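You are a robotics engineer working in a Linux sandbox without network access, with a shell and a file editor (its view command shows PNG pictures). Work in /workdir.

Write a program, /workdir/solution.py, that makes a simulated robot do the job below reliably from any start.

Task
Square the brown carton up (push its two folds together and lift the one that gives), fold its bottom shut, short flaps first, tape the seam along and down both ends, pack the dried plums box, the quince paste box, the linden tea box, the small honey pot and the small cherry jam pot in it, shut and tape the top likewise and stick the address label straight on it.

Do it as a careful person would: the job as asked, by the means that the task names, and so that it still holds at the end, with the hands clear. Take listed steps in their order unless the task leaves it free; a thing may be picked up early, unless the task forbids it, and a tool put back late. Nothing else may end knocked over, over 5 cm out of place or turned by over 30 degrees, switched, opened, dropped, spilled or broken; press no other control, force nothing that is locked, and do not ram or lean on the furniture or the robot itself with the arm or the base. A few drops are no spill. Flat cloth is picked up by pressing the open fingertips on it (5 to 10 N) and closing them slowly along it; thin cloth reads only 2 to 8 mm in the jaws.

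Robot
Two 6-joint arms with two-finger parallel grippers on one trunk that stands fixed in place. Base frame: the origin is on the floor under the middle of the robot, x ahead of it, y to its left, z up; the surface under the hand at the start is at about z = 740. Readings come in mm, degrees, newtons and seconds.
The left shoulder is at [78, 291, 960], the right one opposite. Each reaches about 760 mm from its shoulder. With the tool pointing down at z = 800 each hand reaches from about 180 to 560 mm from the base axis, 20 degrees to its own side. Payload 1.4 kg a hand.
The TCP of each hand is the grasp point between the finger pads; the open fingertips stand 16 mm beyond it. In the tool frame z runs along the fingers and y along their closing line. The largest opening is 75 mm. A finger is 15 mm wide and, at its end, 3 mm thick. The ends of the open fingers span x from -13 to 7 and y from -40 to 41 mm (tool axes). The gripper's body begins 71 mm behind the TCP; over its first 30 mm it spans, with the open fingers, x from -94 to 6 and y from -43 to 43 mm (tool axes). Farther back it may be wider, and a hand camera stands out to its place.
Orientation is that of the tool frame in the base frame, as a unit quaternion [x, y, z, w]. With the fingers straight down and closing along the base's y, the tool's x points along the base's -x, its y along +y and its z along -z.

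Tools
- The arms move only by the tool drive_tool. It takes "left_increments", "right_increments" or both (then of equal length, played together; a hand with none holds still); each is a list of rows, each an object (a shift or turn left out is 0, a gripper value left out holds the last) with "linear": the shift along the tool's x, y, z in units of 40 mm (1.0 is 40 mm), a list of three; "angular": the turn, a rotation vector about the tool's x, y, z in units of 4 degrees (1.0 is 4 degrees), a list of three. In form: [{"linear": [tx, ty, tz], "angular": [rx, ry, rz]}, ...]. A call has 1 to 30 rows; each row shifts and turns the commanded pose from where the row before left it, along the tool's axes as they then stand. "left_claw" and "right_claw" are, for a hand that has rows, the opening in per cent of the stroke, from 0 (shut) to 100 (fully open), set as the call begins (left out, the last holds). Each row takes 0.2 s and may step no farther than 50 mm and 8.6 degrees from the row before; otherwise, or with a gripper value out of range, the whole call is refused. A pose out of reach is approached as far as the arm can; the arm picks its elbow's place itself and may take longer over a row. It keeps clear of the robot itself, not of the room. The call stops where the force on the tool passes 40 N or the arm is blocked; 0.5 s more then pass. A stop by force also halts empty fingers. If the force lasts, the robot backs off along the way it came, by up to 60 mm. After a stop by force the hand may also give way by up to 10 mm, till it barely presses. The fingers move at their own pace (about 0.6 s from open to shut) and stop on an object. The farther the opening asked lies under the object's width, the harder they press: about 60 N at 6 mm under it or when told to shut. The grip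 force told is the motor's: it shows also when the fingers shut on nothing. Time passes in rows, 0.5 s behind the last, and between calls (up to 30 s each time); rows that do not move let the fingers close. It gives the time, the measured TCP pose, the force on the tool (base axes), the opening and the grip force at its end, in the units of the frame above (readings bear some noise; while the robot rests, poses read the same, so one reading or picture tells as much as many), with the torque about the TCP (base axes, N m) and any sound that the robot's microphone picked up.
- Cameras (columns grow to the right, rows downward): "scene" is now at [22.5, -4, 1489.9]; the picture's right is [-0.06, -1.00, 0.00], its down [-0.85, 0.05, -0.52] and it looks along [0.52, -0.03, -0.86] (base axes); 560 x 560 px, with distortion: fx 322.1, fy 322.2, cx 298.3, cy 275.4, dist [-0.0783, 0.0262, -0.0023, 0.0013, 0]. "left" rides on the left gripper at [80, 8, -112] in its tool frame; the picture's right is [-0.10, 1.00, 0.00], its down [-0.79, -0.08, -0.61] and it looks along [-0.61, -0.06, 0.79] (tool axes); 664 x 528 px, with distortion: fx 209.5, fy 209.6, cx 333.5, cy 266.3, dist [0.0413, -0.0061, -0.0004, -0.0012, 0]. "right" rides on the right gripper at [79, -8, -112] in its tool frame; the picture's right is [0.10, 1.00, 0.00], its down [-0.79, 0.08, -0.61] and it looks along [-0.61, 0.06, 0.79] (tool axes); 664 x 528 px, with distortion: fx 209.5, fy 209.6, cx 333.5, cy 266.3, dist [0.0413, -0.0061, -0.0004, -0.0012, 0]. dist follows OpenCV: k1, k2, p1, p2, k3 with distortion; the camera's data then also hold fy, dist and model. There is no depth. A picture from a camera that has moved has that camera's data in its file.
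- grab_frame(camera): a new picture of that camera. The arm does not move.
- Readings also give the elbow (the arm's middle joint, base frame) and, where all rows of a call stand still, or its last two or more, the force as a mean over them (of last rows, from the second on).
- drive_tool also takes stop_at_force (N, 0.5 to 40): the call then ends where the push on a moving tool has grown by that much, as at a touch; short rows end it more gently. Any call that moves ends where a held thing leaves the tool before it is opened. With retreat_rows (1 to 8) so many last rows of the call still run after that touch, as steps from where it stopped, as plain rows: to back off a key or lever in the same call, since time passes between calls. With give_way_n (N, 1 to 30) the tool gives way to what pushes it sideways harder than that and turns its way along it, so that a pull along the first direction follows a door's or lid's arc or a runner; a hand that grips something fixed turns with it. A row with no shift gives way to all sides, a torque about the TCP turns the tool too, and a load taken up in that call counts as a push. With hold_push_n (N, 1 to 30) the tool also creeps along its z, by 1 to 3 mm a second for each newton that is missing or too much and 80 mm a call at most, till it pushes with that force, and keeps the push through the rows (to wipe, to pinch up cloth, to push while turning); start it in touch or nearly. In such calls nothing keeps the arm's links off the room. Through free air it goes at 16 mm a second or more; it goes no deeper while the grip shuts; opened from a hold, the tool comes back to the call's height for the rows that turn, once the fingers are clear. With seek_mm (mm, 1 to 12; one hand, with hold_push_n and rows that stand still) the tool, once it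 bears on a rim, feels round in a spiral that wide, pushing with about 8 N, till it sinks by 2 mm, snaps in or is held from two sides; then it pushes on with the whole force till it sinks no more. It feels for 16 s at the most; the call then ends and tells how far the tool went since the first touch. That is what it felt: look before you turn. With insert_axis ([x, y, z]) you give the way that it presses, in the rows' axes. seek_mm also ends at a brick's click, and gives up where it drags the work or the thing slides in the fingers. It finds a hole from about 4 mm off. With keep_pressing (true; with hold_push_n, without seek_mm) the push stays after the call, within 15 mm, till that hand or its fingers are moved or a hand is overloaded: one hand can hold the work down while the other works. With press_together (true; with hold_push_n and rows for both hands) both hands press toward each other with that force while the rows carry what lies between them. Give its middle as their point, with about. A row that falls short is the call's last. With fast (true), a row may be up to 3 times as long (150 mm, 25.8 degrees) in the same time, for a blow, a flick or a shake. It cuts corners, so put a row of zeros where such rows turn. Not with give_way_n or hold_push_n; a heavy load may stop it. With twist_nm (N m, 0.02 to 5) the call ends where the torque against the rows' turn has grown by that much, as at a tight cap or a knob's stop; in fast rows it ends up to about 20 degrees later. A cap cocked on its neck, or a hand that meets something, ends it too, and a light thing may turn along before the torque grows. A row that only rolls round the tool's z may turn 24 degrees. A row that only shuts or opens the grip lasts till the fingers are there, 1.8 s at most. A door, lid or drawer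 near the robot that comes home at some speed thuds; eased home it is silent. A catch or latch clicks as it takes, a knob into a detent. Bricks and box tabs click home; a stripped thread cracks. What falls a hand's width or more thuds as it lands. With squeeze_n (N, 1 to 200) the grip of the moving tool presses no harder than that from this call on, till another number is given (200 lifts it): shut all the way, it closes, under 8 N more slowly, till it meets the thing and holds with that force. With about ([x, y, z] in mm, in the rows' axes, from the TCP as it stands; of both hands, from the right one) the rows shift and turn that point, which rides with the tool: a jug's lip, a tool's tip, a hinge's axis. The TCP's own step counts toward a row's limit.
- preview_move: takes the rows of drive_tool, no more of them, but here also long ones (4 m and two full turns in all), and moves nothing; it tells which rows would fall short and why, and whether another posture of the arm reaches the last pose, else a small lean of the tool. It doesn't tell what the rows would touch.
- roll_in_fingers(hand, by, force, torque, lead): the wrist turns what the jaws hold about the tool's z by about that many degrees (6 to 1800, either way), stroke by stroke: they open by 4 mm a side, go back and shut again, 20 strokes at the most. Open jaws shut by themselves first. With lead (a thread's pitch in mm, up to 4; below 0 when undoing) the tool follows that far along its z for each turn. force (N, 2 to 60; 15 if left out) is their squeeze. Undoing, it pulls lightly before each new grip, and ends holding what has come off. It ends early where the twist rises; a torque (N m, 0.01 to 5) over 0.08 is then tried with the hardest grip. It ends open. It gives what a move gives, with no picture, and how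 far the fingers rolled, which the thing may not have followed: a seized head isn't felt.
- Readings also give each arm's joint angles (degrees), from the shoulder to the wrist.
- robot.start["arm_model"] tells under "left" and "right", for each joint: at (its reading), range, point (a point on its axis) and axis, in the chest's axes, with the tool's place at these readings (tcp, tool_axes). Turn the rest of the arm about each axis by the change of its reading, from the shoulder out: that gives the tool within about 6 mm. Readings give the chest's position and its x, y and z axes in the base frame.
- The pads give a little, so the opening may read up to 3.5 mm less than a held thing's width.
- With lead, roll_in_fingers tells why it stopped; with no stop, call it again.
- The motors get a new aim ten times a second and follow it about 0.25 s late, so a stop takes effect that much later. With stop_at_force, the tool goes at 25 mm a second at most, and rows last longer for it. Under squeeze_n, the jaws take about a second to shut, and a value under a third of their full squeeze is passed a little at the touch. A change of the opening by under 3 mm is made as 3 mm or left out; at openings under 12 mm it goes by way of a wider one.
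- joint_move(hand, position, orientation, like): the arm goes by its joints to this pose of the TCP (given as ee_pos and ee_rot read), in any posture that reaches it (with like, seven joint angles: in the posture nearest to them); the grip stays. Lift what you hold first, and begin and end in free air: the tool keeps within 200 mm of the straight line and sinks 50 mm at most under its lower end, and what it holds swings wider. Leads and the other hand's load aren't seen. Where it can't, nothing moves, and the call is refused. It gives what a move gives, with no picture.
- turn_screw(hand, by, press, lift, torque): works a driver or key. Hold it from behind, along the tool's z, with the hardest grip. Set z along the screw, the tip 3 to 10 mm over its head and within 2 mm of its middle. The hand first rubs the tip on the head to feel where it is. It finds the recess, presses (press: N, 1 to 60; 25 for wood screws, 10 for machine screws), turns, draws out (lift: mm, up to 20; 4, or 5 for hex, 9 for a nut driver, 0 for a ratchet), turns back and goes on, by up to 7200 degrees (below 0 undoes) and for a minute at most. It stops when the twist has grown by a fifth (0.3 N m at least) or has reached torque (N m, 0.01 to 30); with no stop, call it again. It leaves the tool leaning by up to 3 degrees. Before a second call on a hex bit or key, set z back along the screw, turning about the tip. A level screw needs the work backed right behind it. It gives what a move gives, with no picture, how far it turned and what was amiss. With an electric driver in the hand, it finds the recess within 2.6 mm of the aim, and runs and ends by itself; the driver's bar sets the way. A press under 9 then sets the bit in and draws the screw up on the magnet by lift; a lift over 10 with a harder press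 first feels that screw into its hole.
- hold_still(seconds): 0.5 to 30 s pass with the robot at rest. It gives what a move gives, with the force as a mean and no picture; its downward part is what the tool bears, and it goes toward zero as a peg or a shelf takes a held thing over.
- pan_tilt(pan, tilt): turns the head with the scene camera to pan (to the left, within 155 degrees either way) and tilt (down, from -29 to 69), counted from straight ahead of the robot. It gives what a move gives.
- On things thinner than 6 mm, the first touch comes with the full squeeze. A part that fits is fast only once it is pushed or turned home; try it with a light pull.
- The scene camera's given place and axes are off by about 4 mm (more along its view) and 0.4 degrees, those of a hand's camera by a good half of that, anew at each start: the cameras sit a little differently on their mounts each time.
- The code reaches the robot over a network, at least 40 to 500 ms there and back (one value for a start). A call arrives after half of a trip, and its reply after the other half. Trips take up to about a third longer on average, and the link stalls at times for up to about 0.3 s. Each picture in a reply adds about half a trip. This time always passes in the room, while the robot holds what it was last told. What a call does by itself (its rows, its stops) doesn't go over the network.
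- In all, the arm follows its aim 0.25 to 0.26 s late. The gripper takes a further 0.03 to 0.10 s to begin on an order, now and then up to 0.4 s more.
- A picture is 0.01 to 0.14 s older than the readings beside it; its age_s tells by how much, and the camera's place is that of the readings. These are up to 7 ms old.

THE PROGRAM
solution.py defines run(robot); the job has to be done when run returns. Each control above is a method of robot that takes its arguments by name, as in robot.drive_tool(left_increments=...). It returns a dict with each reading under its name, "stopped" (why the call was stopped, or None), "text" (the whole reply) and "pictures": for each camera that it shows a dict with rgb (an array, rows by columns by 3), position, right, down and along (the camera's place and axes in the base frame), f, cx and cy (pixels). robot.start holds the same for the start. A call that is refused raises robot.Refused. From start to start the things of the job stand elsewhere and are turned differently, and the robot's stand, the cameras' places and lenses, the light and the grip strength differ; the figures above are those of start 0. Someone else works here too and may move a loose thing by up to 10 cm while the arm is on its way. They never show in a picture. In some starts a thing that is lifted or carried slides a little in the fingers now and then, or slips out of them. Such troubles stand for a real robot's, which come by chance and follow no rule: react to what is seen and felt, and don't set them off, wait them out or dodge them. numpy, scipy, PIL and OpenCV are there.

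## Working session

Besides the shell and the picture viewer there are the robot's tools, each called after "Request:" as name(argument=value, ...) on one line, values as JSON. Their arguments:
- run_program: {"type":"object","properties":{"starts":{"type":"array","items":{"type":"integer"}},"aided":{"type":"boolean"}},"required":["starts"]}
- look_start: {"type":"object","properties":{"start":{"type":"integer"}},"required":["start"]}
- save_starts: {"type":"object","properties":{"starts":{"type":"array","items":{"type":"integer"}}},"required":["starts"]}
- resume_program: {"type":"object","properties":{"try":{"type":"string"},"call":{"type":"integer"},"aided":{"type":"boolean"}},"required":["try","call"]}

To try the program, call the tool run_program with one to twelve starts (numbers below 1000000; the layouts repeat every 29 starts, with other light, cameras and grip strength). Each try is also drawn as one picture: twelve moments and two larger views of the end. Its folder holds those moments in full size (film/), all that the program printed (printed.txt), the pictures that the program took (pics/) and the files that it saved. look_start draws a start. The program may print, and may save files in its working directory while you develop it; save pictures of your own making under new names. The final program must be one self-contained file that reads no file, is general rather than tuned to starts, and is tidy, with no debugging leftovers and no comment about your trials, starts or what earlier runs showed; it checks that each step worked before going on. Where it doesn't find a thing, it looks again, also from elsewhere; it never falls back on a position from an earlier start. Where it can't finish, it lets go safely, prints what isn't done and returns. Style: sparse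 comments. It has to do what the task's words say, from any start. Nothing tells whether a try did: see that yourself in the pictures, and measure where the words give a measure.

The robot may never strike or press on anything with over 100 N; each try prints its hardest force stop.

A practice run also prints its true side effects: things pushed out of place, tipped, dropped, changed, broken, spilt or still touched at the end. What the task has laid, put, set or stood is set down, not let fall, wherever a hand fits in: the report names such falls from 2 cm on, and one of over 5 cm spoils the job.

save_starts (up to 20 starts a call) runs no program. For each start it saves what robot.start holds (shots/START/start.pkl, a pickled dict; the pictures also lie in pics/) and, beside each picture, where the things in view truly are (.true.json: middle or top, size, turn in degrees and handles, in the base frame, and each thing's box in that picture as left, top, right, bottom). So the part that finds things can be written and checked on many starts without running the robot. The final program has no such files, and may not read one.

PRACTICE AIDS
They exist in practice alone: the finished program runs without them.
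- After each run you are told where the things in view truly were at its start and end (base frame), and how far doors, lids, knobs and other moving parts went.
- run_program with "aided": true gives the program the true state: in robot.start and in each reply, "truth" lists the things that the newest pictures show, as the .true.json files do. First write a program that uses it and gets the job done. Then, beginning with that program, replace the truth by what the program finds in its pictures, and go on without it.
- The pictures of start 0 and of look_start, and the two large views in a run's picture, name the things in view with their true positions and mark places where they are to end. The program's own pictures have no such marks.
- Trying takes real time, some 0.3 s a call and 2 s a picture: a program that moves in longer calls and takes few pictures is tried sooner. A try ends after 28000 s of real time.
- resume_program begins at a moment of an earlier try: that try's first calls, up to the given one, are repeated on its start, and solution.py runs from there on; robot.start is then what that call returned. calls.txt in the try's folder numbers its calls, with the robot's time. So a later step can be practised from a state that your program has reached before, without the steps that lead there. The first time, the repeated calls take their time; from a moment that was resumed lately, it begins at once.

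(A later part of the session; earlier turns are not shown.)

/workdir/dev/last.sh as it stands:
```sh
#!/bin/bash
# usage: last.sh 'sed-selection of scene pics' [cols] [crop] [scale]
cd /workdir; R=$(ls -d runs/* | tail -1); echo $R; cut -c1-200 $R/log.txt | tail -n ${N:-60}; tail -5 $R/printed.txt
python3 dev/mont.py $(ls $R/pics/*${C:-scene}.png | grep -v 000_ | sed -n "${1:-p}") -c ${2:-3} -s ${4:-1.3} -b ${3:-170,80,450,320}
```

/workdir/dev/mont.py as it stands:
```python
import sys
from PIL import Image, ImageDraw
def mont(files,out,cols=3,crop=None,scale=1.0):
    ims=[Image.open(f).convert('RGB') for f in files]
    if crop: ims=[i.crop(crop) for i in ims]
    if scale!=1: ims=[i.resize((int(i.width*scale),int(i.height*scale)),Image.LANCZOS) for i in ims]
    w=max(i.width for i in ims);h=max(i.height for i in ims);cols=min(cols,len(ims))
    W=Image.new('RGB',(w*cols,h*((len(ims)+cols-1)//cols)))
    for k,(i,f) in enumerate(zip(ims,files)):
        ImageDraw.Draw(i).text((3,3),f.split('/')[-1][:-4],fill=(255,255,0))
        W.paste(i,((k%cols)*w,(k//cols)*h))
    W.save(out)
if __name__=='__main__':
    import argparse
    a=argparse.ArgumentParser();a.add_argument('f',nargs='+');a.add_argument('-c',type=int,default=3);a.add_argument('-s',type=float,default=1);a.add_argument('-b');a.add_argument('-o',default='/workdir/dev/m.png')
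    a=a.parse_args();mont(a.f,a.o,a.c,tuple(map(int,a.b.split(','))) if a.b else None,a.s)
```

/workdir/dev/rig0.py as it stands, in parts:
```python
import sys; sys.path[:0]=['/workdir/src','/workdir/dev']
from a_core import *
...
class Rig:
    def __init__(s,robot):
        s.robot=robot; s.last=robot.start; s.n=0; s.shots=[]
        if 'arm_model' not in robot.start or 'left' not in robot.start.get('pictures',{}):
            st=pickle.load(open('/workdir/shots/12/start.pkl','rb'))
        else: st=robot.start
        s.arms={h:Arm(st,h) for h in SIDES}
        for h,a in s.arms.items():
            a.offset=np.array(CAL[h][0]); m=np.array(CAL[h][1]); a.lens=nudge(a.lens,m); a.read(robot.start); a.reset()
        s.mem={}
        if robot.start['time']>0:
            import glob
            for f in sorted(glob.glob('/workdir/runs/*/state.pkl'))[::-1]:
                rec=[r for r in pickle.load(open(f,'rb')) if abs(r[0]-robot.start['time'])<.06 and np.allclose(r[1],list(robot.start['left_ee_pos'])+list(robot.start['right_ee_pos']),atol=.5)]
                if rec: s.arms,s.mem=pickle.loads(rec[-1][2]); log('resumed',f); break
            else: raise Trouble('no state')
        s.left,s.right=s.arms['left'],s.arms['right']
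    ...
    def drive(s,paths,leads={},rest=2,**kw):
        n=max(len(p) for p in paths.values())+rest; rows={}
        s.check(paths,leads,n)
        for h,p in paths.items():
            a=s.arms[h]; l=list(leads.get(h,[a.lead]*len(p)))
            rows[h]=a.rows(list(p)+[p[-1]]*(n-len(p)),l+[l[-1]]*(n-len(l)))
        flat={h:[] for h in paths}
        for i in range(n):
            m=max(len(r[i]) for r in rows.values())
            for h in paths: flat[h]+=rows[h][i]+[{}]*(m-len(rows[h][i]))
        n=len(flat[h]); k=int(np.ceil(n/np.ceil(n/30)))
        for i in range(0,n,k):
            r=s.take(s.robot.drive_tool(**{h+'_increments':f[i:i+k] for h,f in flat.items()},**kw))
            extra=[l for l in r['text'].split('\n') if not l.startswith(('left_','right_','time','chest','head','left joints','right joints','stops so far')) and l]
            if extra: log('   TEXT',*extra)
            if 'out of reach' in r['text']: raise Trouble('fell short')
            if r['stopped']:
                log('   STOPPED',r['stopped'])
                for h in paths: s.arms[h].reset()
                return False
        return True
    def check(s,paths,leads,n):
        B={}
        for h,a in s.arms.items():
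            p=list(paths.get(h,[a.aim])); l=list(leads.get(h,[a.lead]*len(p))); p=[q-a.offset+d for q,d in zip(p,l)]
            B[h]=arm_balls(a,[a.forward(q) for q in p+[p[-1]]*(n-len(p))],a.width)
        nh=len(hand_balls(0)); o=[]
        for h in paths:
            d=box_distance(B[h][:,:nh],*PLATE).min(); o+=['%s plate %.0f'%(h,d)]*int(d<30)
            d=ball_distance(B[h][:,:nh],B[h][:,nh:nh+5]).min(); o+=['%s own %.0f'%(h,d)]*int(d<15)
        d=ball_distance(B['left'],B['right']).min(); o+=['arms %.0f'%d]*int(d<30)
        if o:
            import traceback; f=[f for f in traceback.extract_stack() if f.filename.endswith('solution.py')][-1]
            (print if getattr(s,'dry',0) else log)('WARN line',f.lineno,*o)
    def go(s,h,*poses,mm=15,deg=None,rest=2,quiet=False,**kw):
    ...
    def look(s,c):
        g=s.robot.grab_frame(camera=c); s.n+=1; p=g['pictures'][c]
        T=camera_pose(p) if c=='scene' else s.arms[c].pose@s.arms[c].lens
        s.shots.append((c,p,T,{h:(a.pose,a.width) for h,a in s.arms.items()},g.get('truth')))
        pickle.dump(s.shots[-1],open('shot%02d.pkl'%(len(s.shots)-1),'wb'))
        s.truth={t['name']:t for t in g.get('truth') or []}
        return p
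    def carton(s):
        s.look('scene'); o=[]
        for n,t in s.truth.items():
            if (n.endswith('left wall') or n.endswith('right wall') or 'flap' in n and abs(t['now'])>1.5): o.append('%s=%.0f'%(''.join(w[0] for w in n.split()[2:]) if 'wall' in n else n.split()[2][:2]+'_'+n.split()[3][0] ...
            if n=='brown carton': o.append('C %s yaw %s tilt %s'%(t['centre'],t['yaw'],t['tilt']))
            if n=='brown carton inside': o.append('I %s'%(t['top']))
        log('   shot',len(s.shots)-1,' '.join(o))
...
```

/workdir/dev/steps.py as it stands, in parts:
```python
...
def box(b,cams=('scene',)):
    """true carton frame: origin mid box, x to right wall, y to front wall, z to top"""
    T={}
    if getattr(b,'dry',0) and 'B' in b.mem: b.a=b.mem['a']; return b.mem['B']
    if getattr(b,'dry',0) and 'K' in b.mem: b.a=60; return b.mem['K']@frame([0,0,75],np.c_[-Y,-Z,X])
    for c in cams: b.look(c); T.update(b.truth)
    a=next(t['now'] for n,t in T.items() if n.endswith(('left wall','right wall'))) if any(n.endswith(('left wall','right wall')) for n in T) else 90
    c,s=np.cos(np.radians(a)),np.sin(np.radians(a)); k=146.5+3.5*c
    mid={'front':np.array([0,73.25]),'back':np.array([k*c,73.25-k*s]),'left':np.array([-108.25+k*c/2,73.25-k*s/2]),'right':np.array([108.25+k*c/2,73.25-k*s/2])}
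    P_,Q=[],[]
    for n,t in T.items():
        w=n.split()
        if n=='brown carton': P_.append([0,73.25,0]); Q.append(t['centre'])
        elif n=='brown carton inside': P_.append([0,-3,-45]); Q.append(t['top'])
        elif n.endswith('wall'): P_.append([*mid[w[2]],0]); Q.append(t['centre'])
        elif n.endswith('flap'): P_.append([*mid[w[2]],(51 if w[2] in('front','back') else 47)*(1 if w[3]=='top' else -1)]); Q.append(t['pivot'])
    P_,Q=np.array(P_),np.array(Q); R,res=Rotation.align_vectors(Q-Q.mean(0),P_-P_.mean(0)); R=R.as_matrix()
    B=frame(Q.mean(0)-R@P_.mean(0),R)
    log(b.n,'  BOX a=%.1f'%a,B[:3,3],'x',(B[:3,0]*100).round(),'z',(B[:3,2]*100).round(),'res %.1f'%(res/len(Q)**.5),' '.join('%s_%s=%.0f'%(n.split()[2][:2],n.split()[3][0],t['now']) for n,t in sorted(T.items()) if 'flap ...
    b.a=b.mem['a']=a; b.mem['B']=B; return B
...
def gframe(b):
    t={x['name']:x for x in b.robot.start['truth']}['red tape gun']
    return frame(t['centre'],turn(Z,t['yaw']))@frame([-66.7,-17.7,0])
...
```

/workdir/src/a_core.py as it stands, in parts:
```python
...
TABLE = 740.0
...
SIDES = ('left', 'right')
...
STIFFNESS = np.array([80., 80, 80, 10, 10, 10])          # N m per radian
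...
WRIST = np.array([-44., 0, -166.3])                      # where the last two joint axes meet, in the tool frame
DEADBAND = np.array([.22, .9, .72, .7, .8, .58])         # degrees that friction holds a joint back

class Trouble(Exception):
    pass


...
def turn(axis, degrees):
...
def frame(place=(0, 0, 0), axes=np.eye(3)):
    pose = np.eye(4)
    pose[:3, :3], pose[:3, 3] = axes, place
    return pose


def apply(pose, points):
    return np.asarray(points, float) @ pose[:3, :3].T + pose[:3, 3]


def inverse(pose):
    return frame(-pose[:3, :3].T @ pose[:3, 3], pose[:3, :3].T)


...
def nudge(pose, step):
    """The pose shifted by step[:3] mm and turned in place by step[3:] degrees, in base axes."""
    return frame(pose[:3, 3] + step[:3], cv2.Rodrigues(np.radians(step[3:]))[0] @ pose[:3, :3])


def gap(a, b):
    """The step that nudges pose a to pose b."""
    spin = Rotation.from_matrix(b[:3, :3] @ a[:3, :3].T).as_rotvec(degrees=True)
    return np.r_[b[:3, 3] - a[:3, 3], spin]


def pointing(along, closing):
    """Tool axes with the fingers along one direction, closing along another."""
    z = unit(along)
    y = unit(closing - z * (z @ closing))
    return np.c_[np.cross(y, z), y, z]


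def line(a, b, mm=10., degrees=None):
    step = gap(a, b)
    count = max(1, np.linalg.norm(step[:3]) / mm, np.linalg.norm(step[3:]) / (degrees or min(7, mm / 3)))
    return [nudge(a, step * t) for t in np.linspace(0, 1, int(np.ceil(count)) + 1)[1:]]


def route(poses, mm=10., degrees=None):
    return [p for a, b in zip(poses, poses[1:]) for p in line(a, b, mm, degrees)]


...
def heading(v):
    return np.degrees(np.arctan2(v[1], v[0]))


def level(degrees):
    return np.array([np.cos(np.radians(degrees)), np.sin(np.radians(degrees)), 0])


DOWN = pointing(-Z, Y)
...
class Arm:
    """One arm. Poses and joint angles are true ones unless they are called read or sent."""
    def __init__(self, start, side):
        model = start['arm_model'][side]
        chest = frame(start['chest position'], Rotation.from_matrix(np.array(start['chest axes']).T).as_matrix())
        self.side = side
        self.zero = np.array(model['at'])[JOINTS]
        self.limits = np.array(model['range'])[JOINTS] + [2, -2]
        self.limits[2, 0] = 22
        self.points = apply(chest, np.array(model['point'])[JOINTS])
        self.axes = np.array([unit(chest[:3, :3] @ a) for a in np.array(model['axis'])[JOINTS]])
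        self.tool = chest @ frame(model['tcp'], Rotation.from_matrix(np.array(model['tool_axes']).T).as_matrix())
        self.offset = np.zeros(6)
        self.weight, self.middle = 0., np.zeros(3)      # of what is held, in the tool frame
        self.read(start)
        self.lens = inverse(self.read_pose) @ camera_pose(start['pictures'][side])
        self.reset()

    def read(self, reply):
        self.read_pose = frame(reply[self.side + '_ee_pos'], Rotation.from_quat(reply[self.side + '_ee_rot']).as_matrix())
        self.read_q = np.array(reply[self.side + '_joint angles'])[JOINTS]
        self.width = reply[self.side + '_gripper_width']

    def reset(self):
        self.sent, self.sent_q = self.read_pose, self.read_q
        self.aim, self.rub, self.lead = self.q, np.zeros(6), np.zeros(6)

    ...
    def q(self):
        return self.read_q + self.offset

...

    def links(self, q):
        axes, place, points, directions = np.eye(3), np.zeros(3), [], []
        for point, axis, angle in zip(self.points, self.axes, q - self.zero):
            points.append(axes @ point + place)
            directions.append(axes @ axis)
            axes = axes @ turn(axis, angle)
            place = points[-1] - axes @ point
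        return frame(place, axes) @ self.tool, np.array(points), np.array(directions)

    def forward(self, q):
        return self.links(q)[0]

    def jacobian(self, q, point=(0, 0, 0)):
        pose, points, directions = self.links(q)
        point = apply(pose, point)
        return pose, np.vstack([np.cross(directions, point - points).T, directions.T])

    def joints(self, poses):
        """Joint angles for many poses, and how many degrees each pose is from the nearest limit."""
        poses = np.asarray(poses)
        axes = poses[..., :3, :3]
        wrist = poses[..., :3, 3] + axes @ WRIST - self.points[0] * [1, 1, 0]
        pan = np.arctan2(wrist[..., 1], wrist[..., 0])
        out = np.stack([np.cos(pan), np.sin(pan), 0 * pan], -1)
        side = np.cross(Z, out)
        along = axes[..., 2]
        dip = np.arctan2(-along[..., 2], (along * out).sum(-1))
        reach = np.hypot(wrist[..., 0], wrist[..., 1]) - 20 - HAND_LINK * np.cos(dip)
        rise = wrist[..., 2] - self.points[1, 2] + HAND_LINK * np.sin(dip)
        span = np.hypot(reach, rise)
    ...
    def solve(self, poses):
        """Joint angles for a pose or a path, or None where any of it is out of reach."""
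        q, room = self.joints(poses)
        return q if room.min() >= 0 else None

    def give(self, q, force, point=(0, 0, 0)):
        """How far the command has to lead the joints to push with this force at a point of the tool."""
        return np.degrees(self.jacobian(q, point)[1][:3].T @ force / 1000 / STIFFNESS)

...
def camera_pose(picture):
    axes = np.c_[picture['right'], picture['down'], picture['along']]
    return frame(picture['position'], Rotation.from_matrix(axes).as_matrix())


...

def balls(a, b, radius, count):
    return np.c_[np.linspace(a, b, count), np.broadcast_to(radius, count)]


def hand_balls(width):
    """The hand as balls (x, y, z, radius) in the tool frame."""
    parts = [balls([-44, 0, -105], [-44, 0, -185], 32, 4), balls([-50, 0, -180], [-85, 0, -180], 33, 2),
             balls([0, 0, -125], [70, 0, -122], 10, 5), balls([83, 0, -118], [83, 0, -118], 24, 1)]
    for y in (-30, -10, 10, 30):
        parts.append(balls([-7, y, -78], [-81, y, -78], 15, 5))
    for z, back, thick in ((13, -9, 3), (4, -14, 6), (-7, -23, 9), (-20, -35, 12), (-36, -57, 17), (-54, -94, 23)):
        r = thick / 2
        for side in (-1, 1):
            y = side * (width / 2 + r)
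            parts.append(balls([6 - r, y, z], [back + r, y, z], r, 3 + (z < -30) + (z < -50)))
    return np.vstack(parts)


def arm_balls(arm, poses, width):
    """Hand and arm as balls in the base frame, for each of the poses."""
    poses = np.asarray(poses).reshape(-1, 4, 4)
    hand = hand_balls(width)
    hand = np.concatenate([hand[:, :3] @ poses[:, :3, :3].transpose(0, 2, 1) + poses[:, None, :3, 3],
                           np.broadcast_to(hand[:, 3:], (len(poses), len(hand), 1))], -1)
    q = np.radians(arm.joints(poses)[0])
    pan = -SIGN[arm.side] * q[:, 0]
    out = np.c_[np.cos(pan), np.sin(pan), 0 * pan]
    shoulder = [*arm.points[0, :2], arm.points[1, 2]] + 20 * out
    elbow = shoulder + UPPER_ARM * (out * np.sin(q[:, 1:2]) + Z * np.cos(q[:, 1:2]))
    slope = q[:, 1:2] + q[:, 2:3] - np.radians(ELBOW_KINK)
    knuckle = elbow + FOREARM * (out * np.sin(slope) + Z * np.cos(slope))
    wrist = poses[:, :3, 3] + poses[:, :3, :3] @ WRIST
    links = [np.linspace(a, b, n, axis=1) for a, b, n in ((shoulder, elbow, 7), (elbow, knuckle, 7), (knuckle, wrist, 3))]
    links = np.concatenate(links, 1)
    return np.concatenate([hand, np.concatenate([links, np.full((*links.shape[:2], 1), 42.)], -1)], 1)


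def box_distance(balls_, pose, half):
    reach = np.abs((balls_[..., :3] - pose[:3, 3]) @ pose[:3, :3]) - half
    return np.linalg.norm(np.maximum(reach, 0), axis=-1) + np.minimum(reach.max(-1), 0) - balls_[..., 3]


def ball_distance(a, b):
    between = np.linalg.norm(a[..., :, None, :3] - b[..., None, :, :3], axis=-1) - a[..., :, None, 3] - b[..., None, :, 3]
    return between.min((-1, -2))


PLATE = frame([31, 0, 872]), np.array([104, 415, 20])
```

View /workdir/dev/m.png

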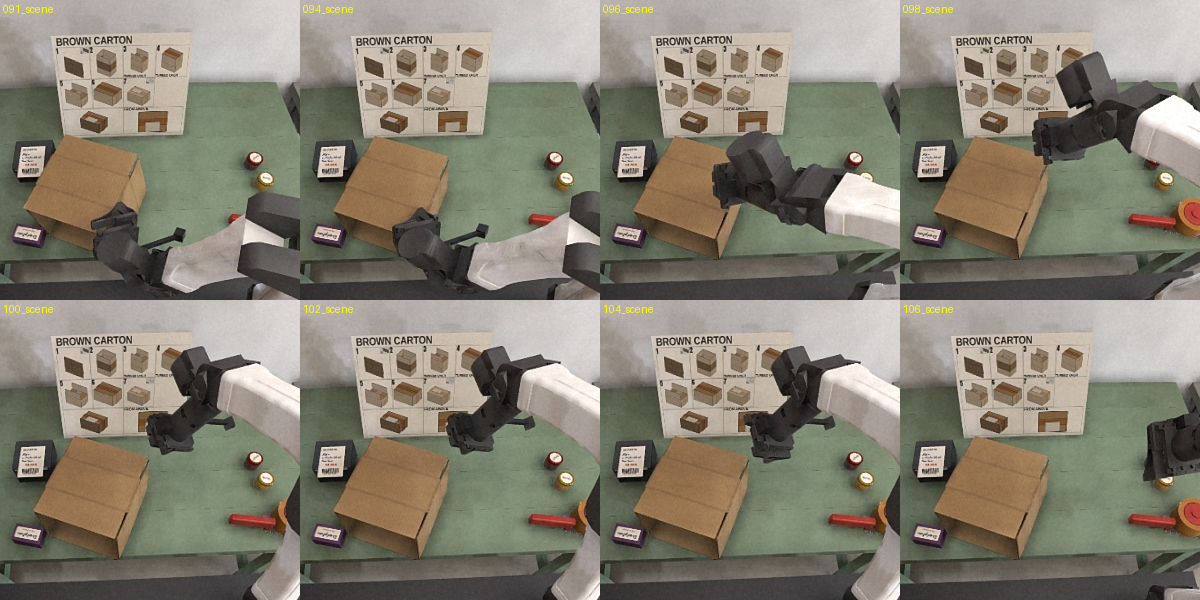

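```bash
cd /workdir; python3 - <<'E'
s=open('src/a_core.py').read()
old=s[s.index("    def links(self, q):"):s.index("    def jacobian(")]
new='''    def links(self, q):
        """Tool pose, joint places and joint axes for one or many sets of joint angles."""
        angles = np.radians(np.asarray(q) - self.zero)
        pose = np.broadcast_to(np.eye(4), (*angles.shape[:-1], 4, 4)).copy()
        axes, place, points, directions = pose[..., :3, :3], pose[..., :3, 3], [], []
        for point, axis, angle in zip(self.points, self.axes, np.moveaxis(angles, -1, 0)):
            points.append(axes @ point + place)
            directions.append(axes @ axis)
            cross, angle = np.cross(np.eye(3), axis), angle[..., None, None]
            axes[:] = axes @ (np.eye(3) + np.sin(angle) * cross + (1 - np.cos(angle)) * (cross @ cross))
            place[:] = points[-1] - axes @ point
        return pose @ self.tool, np.stack(points, -2), np.stack(directions, -2)

    def forward(self, q):
        return self.links(q)[0]

    def balls(self, q):
        """The room that hand, load and arm take, for each row of joint angles."""
        poses, points, _ = self.links(np.reshape(q, (-1, 6)))
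        hand = np.vstack([hand_balls(self.width), self.load])
        centres = hand[:, :3] @ poses[:, :3, :3].transpose(0, 2, 1) + poses[:, None, :3, 3]
        wrist = poses[:, :3, 3] + poses[:, :3, :3] @ WRIST
        chain = [points[:, 1] - Z * 40, points[:, 2], points[:, 3], wrist]
        links = [np.linspace(a, b, n, axis=1) for a, b, n in zip(chain, chain[1:], (7, 7, 3))]
        centres = np.concatenate([*links, centres], 1)
        radii = np.r_[np.full(LINK_BALLS, 42.), hand[:, 3]]
        return np.concatenate([centres, np.broadcast_to(radii[:, None], (len(poses), len(radii), 1))], -1)

'''
s=s.replace(old,new)
s=s.replace("""        self.weight, self.middle = 0., np.zeros(3)      # of what is held, in the tool frame
""","""        self.weight, self.middle, self.load = 0., np.zeros(3), np.zeros((0, 4))      # what is held, in the tool frame
""")
old=s[s.index("def arm_balls("):s.index("def box_distance(")]
s=s.replace(old,'')
s=s.replace("def balls(a, b, radius, count):","def chain(a, b, radius, count):")
s=s.replace("[balls([","[chain([").replace(" balls([",' chain([').replace("(balls([","(chain([").replace("balls_","balls")
s=s.replace("        chain = [points","        bones = [points").replace("zip(chain, chain[1:],","zip(bones, bones[1:],")
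s=s.replace("PLATE = frame([31, 0, 872]), np.array([104, 415, 20])\n","")
s=s.replace("\n\nclass Trouble","LINK_BALLS = 17\n\n\nclass Trouble",1)
s=s.rstrip()+'''


def block(pose, size):
    return pose, np.asarray(size, float) / 2


BODY = [block(frame([31, 0, 872]), [208, 830, 40]), block(frame([-37, 0, 1200]), [90, 90, 700])]
'''
open('src/a_core.py','w').write(s)
E
cat > src/b_motion.py <<'E'
from a_core import *


# ---------------------------------------------------------------- moving

class Mover:
    """Both arms, and the blocks that free moves keep clear of."""

    def __init__(self, robot):
        self.robot, self.reply = robot, robot.start
        self.arms = {side: Arm(robot.start, side) for side in SIDES}
        self.left, self.right = self.arms['left'], self.arms['right']
        self.blocks = {'table': [block(frame([650, 0, TABLE - 50]), [800, 2000, 100])]}
        self.dice = np.random.default_rng(0)

    def take(self, reply):
        self.reply = reply
        for arm in self.arms.values():
            arm.read(reply)
        return reply

    def other(self, arm):
        return self.right if arm is self.left else self.left

    def self_room(self, balls):
        hand = balls[:, LINK_BALLS:]
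        body = np.min([box_distance(hand, *b).min(-1) for b in BODY], 0)
        return np.minimum(body - 30, ball_distance(hand, balls[:, :5]) - 15)

    def room(self, arm, q, margin=20, ignore=(), alone=False):
        """For each row of joint angles, the clearance in mm beyond the margins."""
        balls = arm.balls(q)
        room = [self.self_room(balls)]
        if not alone:
            other = self.other(arm)
            room.append(ball_distance(balls, other.balls(other.aim)) - 35)
        for name, blocks in self.blocks.items():
            if name not in ignore:
                room += [box_distance(balls, *b).min(-1) - margin for b in blocks]
        return np.min(room, 0)

    def drive(self, paths, leads=None, rest=2, **options):
        """Plays joint paths, one for each arm that moves; False if a force stopped them."""
        count = max(map(len, paths.values())) + rest
        saved = {arm: dict(vars(arm)) for arm in paths}
        steps = {}
        for arm, path in paths.items():
            lead = (leads or {}).get(arm, [arm.lead])
            steps[arm] = arm.rows(padded(path, count), padded(lead, count))
        rows = {arm: [] for arm in paths}
        for i in range(count):
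            longest = max(len(s[i]) for s in steps.values())
            for arm in paths:
                rows[arm] += steps[arm][i] + [{}] * (longest - len(steps[arm][i]))
        count = len(rows[arm])
        for i, part in enumerate(np.array_split(np.arange(count), -(-count // 30))):
            call = {arm.side + '_increments': [rows[arm][k] for k in part] for arm in paths}
            verdict = self.robot.preview_move(**call)['text']
            if 'fall short' in verdict:
                for arm in paths:
                    vars(arm).update(saved[arm])
                    if i:
                        self.anchor(arm)
                raise Trouble(verdict)
            reply = self.take(self.robot.drive_tool(**call, **options))
            if reply['stopped']:
                for arm in paths:
                    arm.reset()
                return False
        return True

    def anchor(self, arm):
        """Makes the robot's commanded pose known again."""
        arm.read(self.reply)
        arm.reset()
        spin = Rotation.from_matrix(arm.sent[:3, :3]).as_quat()
        self.take(self.robot.joint_move(hand=arm.side, position=arm.sent[:3, 3].tolist(), orientation=spin.tolist()))

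    def push(self, *moves, **options):
        """Each move is (arm, poses) or (arm, poses, forces that the tool is to exert along them)."""
        paths, leads = {}, {}
        for arm, poses, *forces in moves:
            paths[arm] = arm.solve(poses)
            if paths[arm] is None:
                raise Trouble('the %s hand cannot reach along its path' % arm.side)
            forces = np.broadcast_to(forces[0] if forces else 0., (len(poses), 3))
            leads[arm] = [arm.give(q, force) for q, force in zip(paths[arm], forces)]
        return self.drive(paths, leads, **options)

    def slide(self, arm, *poses, mm=12, **options):
        return self.push((arm, route([arm.goal, *poses], mm)), **options)

    def travel(self, arm, pose, margin=20, ignore=(), pace=6):
        """A free move around the known blocks."""
        goal = arm.solve(pose) if np.ndim(pose) == 2 else np.array(pose, float)
        if goal is None:
            raise Trouble('the %s hand cannot reach a pose' % arm.side)
        ends = np.minimum(self.room(arm, [arm.aim, goal], margin, ignore), 0)

        def free(a, b):
            path = joint_line(a, b, 2.5)
            near = np.linalg.norm(arm.forward(path)[:, None, :3, 3] - arm.forward([arm.aim, goal])[:, :3, 3], axis=-1)
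            return (self.room(arm, path, margin, ignore) >= np.minimum(ends - 2 + near / 5, 0).min(-1)).all()

        for stops in self.detours(arm, goal, free):
            path = np.vstack([joint_line(a, b, pace) for a, b in zip(stops, stops[1:])])
            if not self.drive({arm: path}, {arm: [np.zeros(6)]}):
                raise Trouble('the %s hand met something on its way' % arm.side)
            return
        raise Trouble('no free way for the %s hand' % arm.side)

    def detours(self, arm, goal, free):
        start = arm.aim
        if free(start, goal):
            yield [start, goal]
        spread = self.dice.normal(size=(500, 6)) * [14, 18, 20, 22, 15, 20] * self.dice.uniform(.3, 2, (500, 1))
        vias = start + (goal - start) * self.dice.uniform(size=(500, 1)) + spread + [0, -10, -8, 0, 0, 0]
        vias = np.clip(vias, *(arm.limits + arm.offset[:, None] + [3, -3]).T)
        vias = vias[self.room(arm, vias) > 0]
        cost = sum(np.linalg.norm((vias - end) * [1.5, 1.5, 1, .7, .5, .3], axis=1) for end in (start, goal))
        outs, ins = [], []
        for via in vias[np.argsort(cost)]:
            leaves, arrives = free(start, via), free(via, goal)
            if leaves and arrives:
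                yield [start, via, goal]
            outs += [via] * int(leaves)
            ins += [via] * int(arrives)
        for a, b in itertools.product(outs[:20], ins[:20]):
            if free(a, b):
                yield [start, a, b, goal]

    def grip(self, arm, mm, **options):
        self.take(self.robot.drive_tool(**{arm.side + '_increments': [{}], arm.side + '_claw': mm / .75}, **options))
        return arm.width

    def settle(self, arm, times=2):
        """Takes out what friction and sag have left of the error, in free air."""
        for _ in range(times):
            error = arm.aim - arm.q
            off = np.abs(error) > .15
            behind = np.sign(arm.sent_q - arm.read_q - arm.lead) == np.sign(error)
            arm.rub = np.where(off, np.sign(error), arm.rub)
            self.drive({arm: [arm.aim]}, {arm: [arm.lead + error * (off & behind)]}, rest=1)


def padded(rows, count):
    return list(rows) + [rows[-1]] * (count - len(rows))


def joint_line(a, b, degrees):
    return np.linspace(a, b, int(np.abs((b - a) * [1.3, 1.3, 1, .8, .8, .6]).max() / degrees) + 2)[1:]
E
cat > dev/rig.py <<'E'
"""dev wrapper round Mover: logging, truth, resume state, dry runs"""
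import sys,pickle,glob,traceback; sys.path[:0]=['/workdir/src','/workdir/dev']
from b_motion import *
np.set_printoptions(precision=1,suppress=True,linewidth=190)
LOG=open('log.txt','w')
def log(*a): print(*a,file=LOG,flush=True)
CAL={'left':([0.07,-0.24,1.23,-1.04,1.12,5.24],[-1.8,-1.9,0,-0.05,-0.39,0.03]),'right':([-0.16,-0.6,1.43,-1.2,0.25,6.6],[2.3,-1.5,-4,0.06,0.09,0.09])}
def P(x,y,z,yaw=0,pitch=0,roll=0): return frame([x,y,z],turn(Z,yaw)@turn(Y,-pitch)@DOWN@turn(Z,roll))
def tip(T,t=(0,0,15)): return T@frame(-np.array(t,float))
class Rig(Mover):
    dry=None; states=[]
    def __init__(s,robot):
        real=robot.start
        if 'arm_model' not in real or 'left' not in real.get('pictures',{}): robot.start=pickle.load(open('/workdir/shots/12/start.pkl','rb'))
        super().__init__(robot); robot.start=s.reply=real; s.mem={}; s.n=0; s.k=0
        for h,a in s.arms.items():
            a.offset=np.array(CAL[h][0]); a.lens=nudge(a.lens,np.array(CAL[h][1])); a.read(real); a.reset()
        rec=s.dry[0] if s.dry else None
        if real['time']>0 and not s.dry:
            for f in sorted(glob.glob('/workdir/runs/*/state.pkl'))[::-1]:
                r=[r for r in pickle.load(open(f,'rb')) if abs(r[0]-real['time'])<.06 and np.allclose(r[1],list(real['left_ee_pos'])+list(real['right_ee_pos']),atol=.5)]
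                if r: rec=r[-1]; log('resumed',f); break
            else: raise Trouble('no state')
        if rec:
            arms,s.mem=pickle.loads(rec[2])
            for h in SIDES: vars(s.arms[h]).update(vars(arms[h]))
        s.blocks=s.mem.setdefault('blocks',s.blocks)
        s.world(real.get('truth') or [])
    def world(s,truth):
        for t in truth:
            if 'size' in t and 'centre' in t and not t['name'].startswith(('brown','address')) and not(t['name']=='red tape gun' and s.mem.get('held')):
                if t['name']!='leaflet': s.blocks[t['name']]=[block(frame(t['centre'],turn(Z,t['yaw'])),t['size'])]
        s.blocks.setdefault('leaflet',[block(frame([790,-50,880]),[80,420,280])])
    def keep(s,r):
        if s.dry: return
        s.states.append((r['time'],list(r['left_ee_pos'])+list(r['right_ee_pos']),pickle.dumps((s.arms,s.mem)))); pickle.dump(s.states,open('state.pkl','wb'))
    def take(s,r):
        s.n+=1
        if s.dry:
            for a in s.arms.values(): a.read_q=a.aim-a.offset; a.read_pose=a.forward(a.read_q)
            return r
        super().take(r); s.keep(r)
        extra=[l for l in r['text'].split('\n') if not l.startswith(('left_','right_','time','chest','head','left joints','right joints','stops so far')) and l]
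        if extra: log('   TEXT',*extra)
        if 'out of reach' in r['text']: raise Trouble('fell short')
        return r
    def drive(s,paths,leads=None,**k):
        n=max(map(len,paths.values())); B={}
        for a in s.arms.values():
            B[a]=a.balls(np.array(padded(paths.get(a,[a.aim]),n))-a.offset+np.array(padded((leads or {}).get(a,[a.lead]),n)))
        o=['%s self %.0f'%(a.side,d) for a in paths for d in[s.self_room(B[a]).min()] if d<0]
        d=ball_distance(*B.values()).min(); o+=['arms %.0f'%d]*int(d<30)
        for a in paths:
            b=a.balls(paths[a])
            o+=['%s %s %.0f'%(a.side,nm,d) for nm,bl in s.blocks.items() if nm not in('carton','table') for d in [min(box_distance(b,*x).min() for x in bl)] if d<3]
        if o: (print if s.dry else log)('WARN line',[f for f in traceback.extract_stack() if f.filename.endswith('solution.py')][-1].lineno,*o)
        ok=super().drive(paths,leads,**k)
        if not ok: s.keep(s.reply)
        return ok
    def grip(s,a,mm,**k):
        if s.dry: a.width=mm
        w=super().grip(a,mm,**k); log(a.side,'grip',w); return w
    def force(s,a):
        lag=a.sent_q-a.read_q-a.rub*DEADBAND*.7; M=np.degrees(a.jacobian(a.q)[1][:3].T/1000/STIFFNESS[:,None])/DEADBAND[:,None]
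        return np.linalg.lstsq(M,lag/DEADBAND,rcond=None)[0]
    def rep(s,*arms):
        for a in arms: log('  ',a.side,'at',a.pose[:3,3],'err',gap(a.goal,a.pose),'F',s.force(a),'w',a.width)
    def wait(s,t): s.take(s.robot.hold_still(seconds=t))
    def look(s,c):
        g=s.robot.grab_frame(camera=c); p=g['pictures'][c]
        T=camera_pose(p) if c=='scene' else s.arms[c].pose@s.arms[c].lens
        if not s.dry: pickle.dump((c,p,T,{h:(a.pose,a.width) for h,a in s.arms.items()},g.get('truth')),open('shot%02d.pkl'%s.k,'wb'))
        s.k+=1; s.truth={t['name']:t for t in g.get('truth') or []}
        if not s.dry: s.world(s.truth.values()); s.keep(g if 'left_ee_pos' in g else dict(s.reply,time=g.get('time',-1)))
        return p
    def box(s,cams=('scene',),guess=None):
        """true carton frame: origin mid box, x to right wall, y to front wall, z to top"""
        if s.dry:
            if guess is not None: s.mem['B']=guess
            B=s.mem['B']; s.a=s.mem['a']
        else:
            T={}
            for c in cams: s.look(c); T.update(s.truth)
            a=next((t['now'] for n,t in T.items() if n.endswith(('left wall','right wall'))),None) or next((180-t['now'] for n,t in T.items() if n.endswith('back wall')),90)
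            c,n=np.cos(np.radians(a)),np.sin(np.radians(a)); k=153.
            mid={'front':np.array([0,k/2]),'back':np.array([k*c,k/2-k*n]),'left':np.array([-111.5+k*c/2,k/2-k*n/2]),'right':np.array([111.5+k*c/2,k/2-k*n/2])}
            P_,Q=[],[]; fl=s.mem.setdefault('flaps',{})
            for nm,t in T.items():
                w=nm.split()
                if nm=='brown carton': P_.append([0,k/2,0]); Q.append(t['centre'])
                elif nm=='brown carton inside': P_.append([0,0,-44.5]); Q.append(t['top'])
                elif nm.endswith('wall'): P_.append([*mid[w[2]],0]); Q.append(t['centre'])
                elif nm.endswith('flap'): P_.append([*mid[w[2]],(51 if w[2] in('front','back') else 47)*(1 if w[3]=='top' else -1)]); Q.append(t['pivot']); fl[w[2][0]+w[3][0]]=t['now']
            P_,Q=np.array(P_),np.array(Q); R,res=Rotation.align_vectors(Q-Q.mean(0),P_-P_.mean(0)); R=R.as_matrix()
            B=frame(Q.mean(0)-R@P_.mean(0),R)
            log('#%d t=%.0f BOX a=%.1f'%(s.k-1,s.reply['time'],a),B[:3,3],'x',(B[:3,0]*100).round(),'z',(B[:3,2]*100).round(),'res %.1f'%(res/len(Q)**.5),' '.join('%s%s=%.0f'%(n.split()[2][0],n.split()[3][0],t['now']) for n,t in sorted(T.items()) if 'flap' in n and abs(t['now'])>1.5))
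            s.a=s.mem['a']=a; s.mem['B']=B
        fl=s.mem.get('flaps',{}); ext=[51+76*max(max(np.cos(np.radians(fl.get(w+e,0))),0) for w in 'fblr') for e in 'bt']
        s.blocks['carton']=[block(B@frame([0,0,(ext[1]-ext[0])/2]),[227,157,sum(ext)])]
        if not s.dry: s.keep(dict(s.reply))
        return B
def mframe(B):
    y=B[:3,0]*np.sign(B[1,0]); return frame(B[:3,3],turn(Z,heading(y)-90))
E
cat > dev/dry.py <<'E'
"""dry run of solution.py: python3 dev/dry.py RUN CALL  (or START -)"""
import sys,os,pickle,glob,re,json; sys.path[:0]=['/workdir/src','/workdir/dev','/workdir']
os.makedirs('/tmp/dry',exist_ok=True); os.chdir('/tmp/dry')
from rig import *
run,call=sys.argv[1:3]; n=12 if call!='-' else run
st=pickle.load(open('/workdir/shots/%s/start.pkl'%n,'rb'))
truth=json.load(open('/workdir/shots/%s/pics/000_scene.true.json'%n))['things']; rec=None
if call!='-':
    d=glob.glob('/workdir/runs/%03d_*'%int(run))[0]
    l=[l for l in open(d+'/calls.txt') if re.match(r'\s*%s\b'%call,l)][0]; t=float(re.findall(r'[\d.]+',l)[1])
    recs=pickle.load(open(d+'/state.pkl','rb')); rec=min(recs[::-1],key=lambda r:abs(r[0]-t))
    if abs(rec[0]-t)>.06: print('NO STATE at',l.strip(),'nearest',rec[0])
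    if 'blocks' in pickle.loads(rec[2])[1]: truth=[]
    else: truth=[t for t in truth if 'gun' not in t['name']]
st['truth']=truth
class Mock:
    start=st
    class Refused(Exception): pass
    def grab_frame(s,camera): return st
    def hold_still(s,**k): return st
    def drive_tool(s,**k): return dict(st,stopped=None,text='')
    preview_move=drive_tool; pan_tilt=hold_still
Rig.dry=[rec]
import solution
try: solution.run(Mock()); print('dry ok')
except Trouble as e:
    import traceback; fr=traceback.extract_tb(e.__traceback__); print('TROUBLE',e,[(os.path.basename(f.filename),f.lineno) for f in fr[1:]])
    tb=e.__traceback__
    while tb.tb_next: tb=tb.tb_next
    L=tb.tb_frame.f_locals
    for k in('poses','pose'):
        if k in L and 'arm' in L:
            p=np.reshape(L[k],(-1,4,4)); q,r=L['arm'].joints(p); print('row',r.argmin(),'of',len(r),'q',q[r.argmin()],'at',p[r.argmin()][:3,3]); break
E
cat > solution.py <<'E'
import sys; sys.path.insert(0,'/workdir/dev')
from rig import *
def pinch(M,bend,yaw=25,back=0,y=-45):
    H=M@frame([-50.5,y,76],turn(Y,bend))
    return H@frame([-52,0,0],pointing(level(yaw),-Z))@frame([0,0,-back])
def run(robot):
    b=Rig(robot); L,R=b.left,b.right
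    M=mframe(b.box()); T=pinch(M,25); T[:3,3]=pinch(M,0)[:3,3]+[0,0,4]
    b.travel(L,P(330,330,1000,10,20))
    b.grip(R,52); b.travel(R,T@frame([0,0,-65])); b.box(); b.slide(R,T); b.settle(R)
    b.box(); b.look('right')
    b.push((R,line(T,pinch(M,25),4)),right_claw=0); b.rep(R); b.box()
    M2=frame([385,-100,866],turn(Z,10)@turn(Y,90))
    ts=np.linspace(0,1,31)[1:]
    def at(t):
        m=nudge(M,gap(M,M2)*t); th=np.radians(90*t); m[2,3]=740+126*np.sin(th)+77*np.cos(th)+12*np.sin(np.pi*t); return m
    for part in (ts[:10],ts[10:20],ts[20:]):
        b.push((R,[pinch(at(t),25-40*t) for t in part])); log(at(part[-1])[:3,3],at(part[-1])[:3,0]); b.box()
    b.wait(3); b.box()
    b.grip(R,45); b.box(guess=M2@frame(axes=np.c_[-Y,-Z,X]))
    b.slide(R,R.goal@frame([0,0,-40])); b.travel(R,P(330,-350,1020,10,30)); b.box()
E
time python3 dev/dry.py 26 57 2>&1 | tail -8
```

```text
dry ok
real	0m2.574s
user	0m2.389s
sys	0m0.293s
```

Request:
resume_program(try="026_start12", call=57, aided=true)

```text
start 12: the program ran to its end; ended at 217 s after 36 calls; force stops 0; side effects: none; picture: runs/033_start12/film.png
truly, at the start (base frame, mm): brown carton middle [440.0, 25.0, 742.0], turned -90.0 degrees; dried plums box middle [327.0, 244.0, 758.0], turned 77.0 degrees; brown carton inside top [395.0, 25.0, 818.0], turned -90.0 degrees; quince paste box middle [357.0, 420.0, 754.0], turned -6.0 degrees; linden tea box middle [530.0, 435.0, 760.0], turned -176.0 degrees; small honey pot middle [483.0, -488.0, 761.0], turned 83.0 degrees; small cherry jam pot middle [563.0, -473.0, 761.0], turned 130.0 degrees; address label middle [550.0, 240.0, 815.0], turned -90.0 degrees; red tape gun middle [456.0, -341.0, 769.0], turned 2.0 degrees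; brown carton left bottom flap middle [355.0, 60.0, 748.0], turned to 0.0 degrees (shut 90.0, open 0.0); brown carton front bottom flap middle [351.0, 25.0, 742.0], turned to 0.0 degrees (shut 90.0, open 0.0); brown carton left wall middle [440.0, 60.0, 748.0], turned to 2.0 degrees (shut 90.0, open 0.0); brown carton right bottom flap middle [355.0, -160.0, 744.0], turned to -0.0 degrees (shut 90.0, open 0.0); brown carton left top flap middle [525.0, 60.0, 748.0], turned to 0.0 degrees (shut 90.0, open 0.0); brown carton back bottom flap middle [351.0, -125.0, 751.0], turned to 0.0 degrees (shut 90.0, open 0.0); label feeder middle [576.0, 240.0, 777.0], turned -90.0 degrees
truly, at the end (base frame, mm): brown carton middle [385.0, -121.0, 742.0], turned -51.0 degrees; dried plums box middle [327.0, 244.0, 758.0], turned 77.0 degrees; quince paste box middle [357.0, 420.0, 754.0], turned -6.0 degrees; linden tea box middle [530.0, 435.0, 760.0], turned -176.0 degrees; small honey pot middle [483.0, -488.0, 761.0], turned 83.0 degrees; small cherry jam pot middle [563.0, -473.0, 761.0], turned 130.0 degrees; address label middle [550.0, 240.0, 815.0], turned -90.0 degrees; brown carton back bottom flap middle [346.0, -214.0, 891.0], turned to -5.1 degrees (shut 90.0, open 0.0); brown carton right bottom flap middle [403.0, -281.0, 814.0], turned to -0.2 degrees (shut 90.0, open 0.0); brown carton back wall middle [415.0, -159.0, 888.0], turned to 108.7 degrees (shut 90.0, open 0.0); brown carton right wall middle [470.0, -227.0, 814.0], turned to 71.3 degrees (shut 90.0, open 0.0); red tape gun middle [345.0, -501.0, 769.0], turned -99.0 degrees; brown carton back top flap middle [484.0, -103.0, 888.0], turned to -0.7 degrees (shut 90.0, open 0.0); brown carton left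 bottom flap middle [264.0, -106.0, 815.0], turned to 0.0 degrees (shut 90.0, open 0.0); brown carton front bottom flap middle [316.0, -177.0, 742.0], turned to 0.7 degrees (shut 90.0, open 0.0); brown carton right top flap middle [536.0, -174.0, 814.0], turned to 0.1 degrees (shut 90.0, open 0.0)
truly, parts that move: brown carton left bottom flap turns from 90 (shut) to 0 (open) degrees: 0 at the start, 0 to 0 on the way, 0 at the end; brown carton front bottom flap turns from 90 (shut) to 0 (open) degrees: 0 at the start, 0 to 0.7 on the way, 0.7 at the end; brown carton left wall turns from 90 (shut) to 0 (open) degrees: 2 at the start, 2 to 92.6 on the way, 84.7 at the end; brown carton right bottom flap turns from 90 (shut) to 0 (open) degrees: -0 at the start, -0.2 to -0 on the way, -0.2 at the end; brown carton left top flap turns from 90 (shut) to 0 (open) degrees: 0 at the start, 0 to 1.3 on the way, 1.3 at the end; brown carton back bottom flap turns from 90 (shut) to 0 (open) degrees: 0 at the start, -18.8 to 1.6 on the way, -5.1 at the end; brown carton right wall turns from 90 (shut) to 0 (open) degrees: 92.6 at the start, 71.3 to 92.6 on the way, 71.3 at the end; brown carton right top flap turns from 90 (shut) to 0 (open) degrees: -0 at the start, -0 to 0.1 on the way, 0.1 at the end
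```

```bash
cd /workdir; dev/last.sh '3,$p' 4 180,40,480,340 1.0
```

```text
runs/033_start12
resumed /workdir/runs/026_start12/state.pkl
#0 t=166 BOX a=92.6 [421.9   8.9 818.9] x [  -9. -100.   -0.] z [100.  -9.  -0.] res 0.6 
right grip 51.9
#1 t=179 BOX a=92.6 [422.1   8.9 818.9] x [  -9. -100.   -0.] z [100.  -9.   0.] res 0.6 
#2 t=186 BOX a=92.6 [422.1   8.9 818.9] x [  -9. -100.   -0.] z [100.  -9.   0.] res 0.6 
   right at [321.8 -28.9 923.5] err [ 1.3 -2.2  6.6  0.8 -1.3 -0.6] F [ 1.1  0.7 -2.5] w 2.6
#4 t=190 BOX a=86.9 [424.8  14.1 821.9] x [-14. -99.   0.] z [ 99. -14.  -7.] res 0.6 bb=-19
[409.6 -27.4 880.1] [ 0.9 -0.  -0.5]
#5 t=194 BOX a=84.7 [411.6 -14.5 874.9] x [  -4. -100.    5.] z [ 85.  -6. -52.] res 0.5 bb=-10
[397.3 -63.7 898. ] [ 0.5  0.  -0.9]
#6 t=198 BOX a=81.3 [425.5 -39.  889.3] x [   5. -100.    5.] z [ 68.  -0. -73.] res 0.7 bb=-10
[ 385. -100.  866.] [ 0.  0. -1.]
#7 t=202 BOX a=72.9 [465.  -43.5 882.1] x [ 13. -99.   0.] z [ 43.   6. -90.] res 1.0 
#8 t=207 BOX a=72.9 [465.2 -43.5 882.1] x [ 13. -99.   0.] z [ 43.   6. -90.] res 0.9 bb=2
right grip 44.9
#9 t=209 BOX a=72.6 [449.4 -45.8 882.7] x [ 14. -99.   0.] z [ 53.   7. -85.] res 0.8 bb=-2
#10 t=216 BOX a=71.3 [ 384.6 -120.8  818.8] x [ 62. -78.   0.] z [78. 62.  0.] res 0.9 bb=-5
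```

View /workdir/dev/m.png

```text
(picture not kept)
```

```bash
cd /workdir
cat > solution.py <<'E'
import sys; sys.path.insert(0,'/workdir/dev')
from rig import *
def pinch(M,bend,yaw=20,back=0,y=-20,d=26):
    H=M@frame([-50.5,y,76],turn(Y,bend))
    return H@frame([-d,0,0],pointing(level(yaw),-Z))@frame([0,0,-back])
def run(robot):
    b=Rig(robot); L,R=b.left,b.right
    M=mframe(b.box()); T=pinch(M,22); T[:3,3]=pinch(M,0)[:3,3]+[0,0,10]
    b.travel(L,P(330,330,1000,10,20))
    b.grip(R,74); b.travel(R,T@frame([0,0,-75])); b.slide(R,T); b.settle(R)
    b.box()
    b.push((R,line(T,pinch(M,22),4)),right_claw=0); b.rep(R); b.box()
    M2=frame([385,-100,866],turn(Z,10)@turn(Y,90))
    ts=np.linspace(0,1,17)[1:]
    def at(t):
        m=nudge(M,gap(M,M2)*t); th=np.radians(90*t); m[2,3]=740+126*np.sin(th)+77*np.cos(th)+12*np.sin(np.pi*t)+45*t; return m
    b.push((R,[pinch(at(t),22-36*t) for t in ts]),rest=0)
    for i in range(7):
        B=b.box(); b.wait(.5); log('   tcp in box',apply(inverse(B),R.pose[:3,3]),(inverse(B)@R.pose)[:3,2]*100,R.width,b.reply['right_finger_force'])
    b.look('right')
E
python3 dev/dry.py 26 57 2>&1 | tail -8
```

```text
dry ok
```

Request:
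resume_program(try="026_start12", call=57, aided=true)

```text
start 12: the program ran to its end; ended at 212 s after 35 calls; force stops 0; side effects: sk parcel back bottom is still touched; picture: runs/034_start12/film.png
truly, at the start (base frame, mm): brown carton middle [440.0, 25.0, 742.0], turned -90.0 degrees; dried plums box middle [327.0, 244.0, 758.0], turned 77.0 degrees; brown carton inside top [395.0, 25.0, 818.0], turned -90.0 degrees; quince paste box middle [357.0, 420.0, 754.0], turned -6.0 degrees; linden tea box middle [530.0, 435.0, 760.0], turned -176.0 degrees; small honey pot middle [483.0, -488.0, 761.0], turned 83.0 degrees; small cherry jam pot middle [563.0, -473.0, 761.0], turned 130.0 degrees; address label middle [550.0, 240.0, 815.0], turned -90.0 degrees; red tape gun middle [456.0, -341.0, 769.0], turned 2.0 degrees; brown carton left bottom flap middle [355.0, 60.0, 748.0], turned to 0.0 degrees (shut 90.0, open 0.0); brown carton front bottom flap middle [351.0, 25.0, 742.0], turned to 0.0 degrees (shut 90.0, open 0.0); brown carton left wall middle [440.0, 60.0, 748.0], turned to 2.0 degrees (shut 90.0, open 0.0); brown carton right bottom flap middle [355.0, -160.0, 744.0], turned to -0.0 degrees (shut 90.0, open 0.0); brown carton left top flap middle [525.0, 60.0, 748.0], turned to 0.0 degrees (shut 90.0, open 0.0); brown carton back bottom flap middle [351.0, -125.0, 751.0], turned to 0.0 degrees (shut 90.0, open 0.0); label feeder middle [576.0, 240.0, 777.0], turned -90.0 degrees
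truly, at the end (base frame, mm): brown carton middle [352.0, -100.0, 853.0], turned -81.0 degrees; dried plums box middle [327.0, 244.0, 758.0], turned 77.0 degrees; brown carton inside top [404.0, -92.0, 925.0], turned -81.0 degrees; quince paste box middle [357.0, 420.0, 754.0], turned -6.0 degrees; linden tea box middle [530.0, 435.0, 760.0], turned -176.0 degrees; small honey pot middle [483.0, -488.0, 761.0], turned 83.0 degrees; small cherry jam pot middle [563.0, -473.0, 761.0], turned 130.0 degrees; address label middle [550.0, 240.0, 815.0], turned -90.0 degrees; brown carton back bottom flap middle [461.0, -85.0, 998.0], turned to -6.4 degrees (shut 90.0, open 0.0); brown carton back wall middle [492.0, -81.0, 915.0], turned to 90.9 degrees (shut 90.0, open 0.0); brown carton right bottom flap middle [405.0, -206.0, 962.0], turned to -0.0 degrees (shut 90.0, open 0.0); brown carton right wall middle [439.0, -201.0, 884.0], turned to 89.1 degrees (shut 90.0, open 0.0); brown carton left bottom flap middle [372.0, 15.0, 962.0], turned to 0.0 degrees (shut 90.0, open 0.0); brown carton front bottom flap middle [318.0, -105.0, 935.0], turned to 0.7 degrees (shut 90.0, open 0.0); brown carton back top flap middle [528.0, -75.0, 834.0], turned to -1.2 degrees (shut 90.0, open 0.0); brown carton left wall middle [405.0, 21.0, 884.0], turned to 89.1 degrees (shut 90.0, open 0.0)
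truly, parts that move: brown carton left bottom flap turns from 90 (shut) to 0 (open) degrees: 0 at the start, 0 to 0 on the way, 0 at the end; brown carton front bottom flap turns from 90 (shut) to 0 (open) degrees: 0 at the start, 0 to 0.7 on the way, 0.7 at the end; brown carton left wall turns from 90 (shut) to 0 (open) degrees: 2 at the start, 2 to 92.6 on the way, 89.1 at the end; brown carton right bottom flap turns from 90 (shut) to 0 (open) degrees: -0 at the start, -0 to -0 on the way, -0 at the end; brown carton left top flap turns from 90 (shut) to 0 (open) degrees: 0 at the start, 0 to 1.3 on the way, 1.3 at the end; brown carton back bottom flap turns from 90 (shut) to 0 (open) degrees: 0 at the start, -18.7 to 0 on the way, -6.4 at the end; brown carton right wall turns from 90 (shut) to 0 (open) degrees: 92.6 at the start, 89.1 to 92.6 on the way, 89.1 at the end; brown carton right top flap turns from 90 (shut) to 0 (open) degrees: -0 at the start, -0 to -0 on the way, -0 at the end
```

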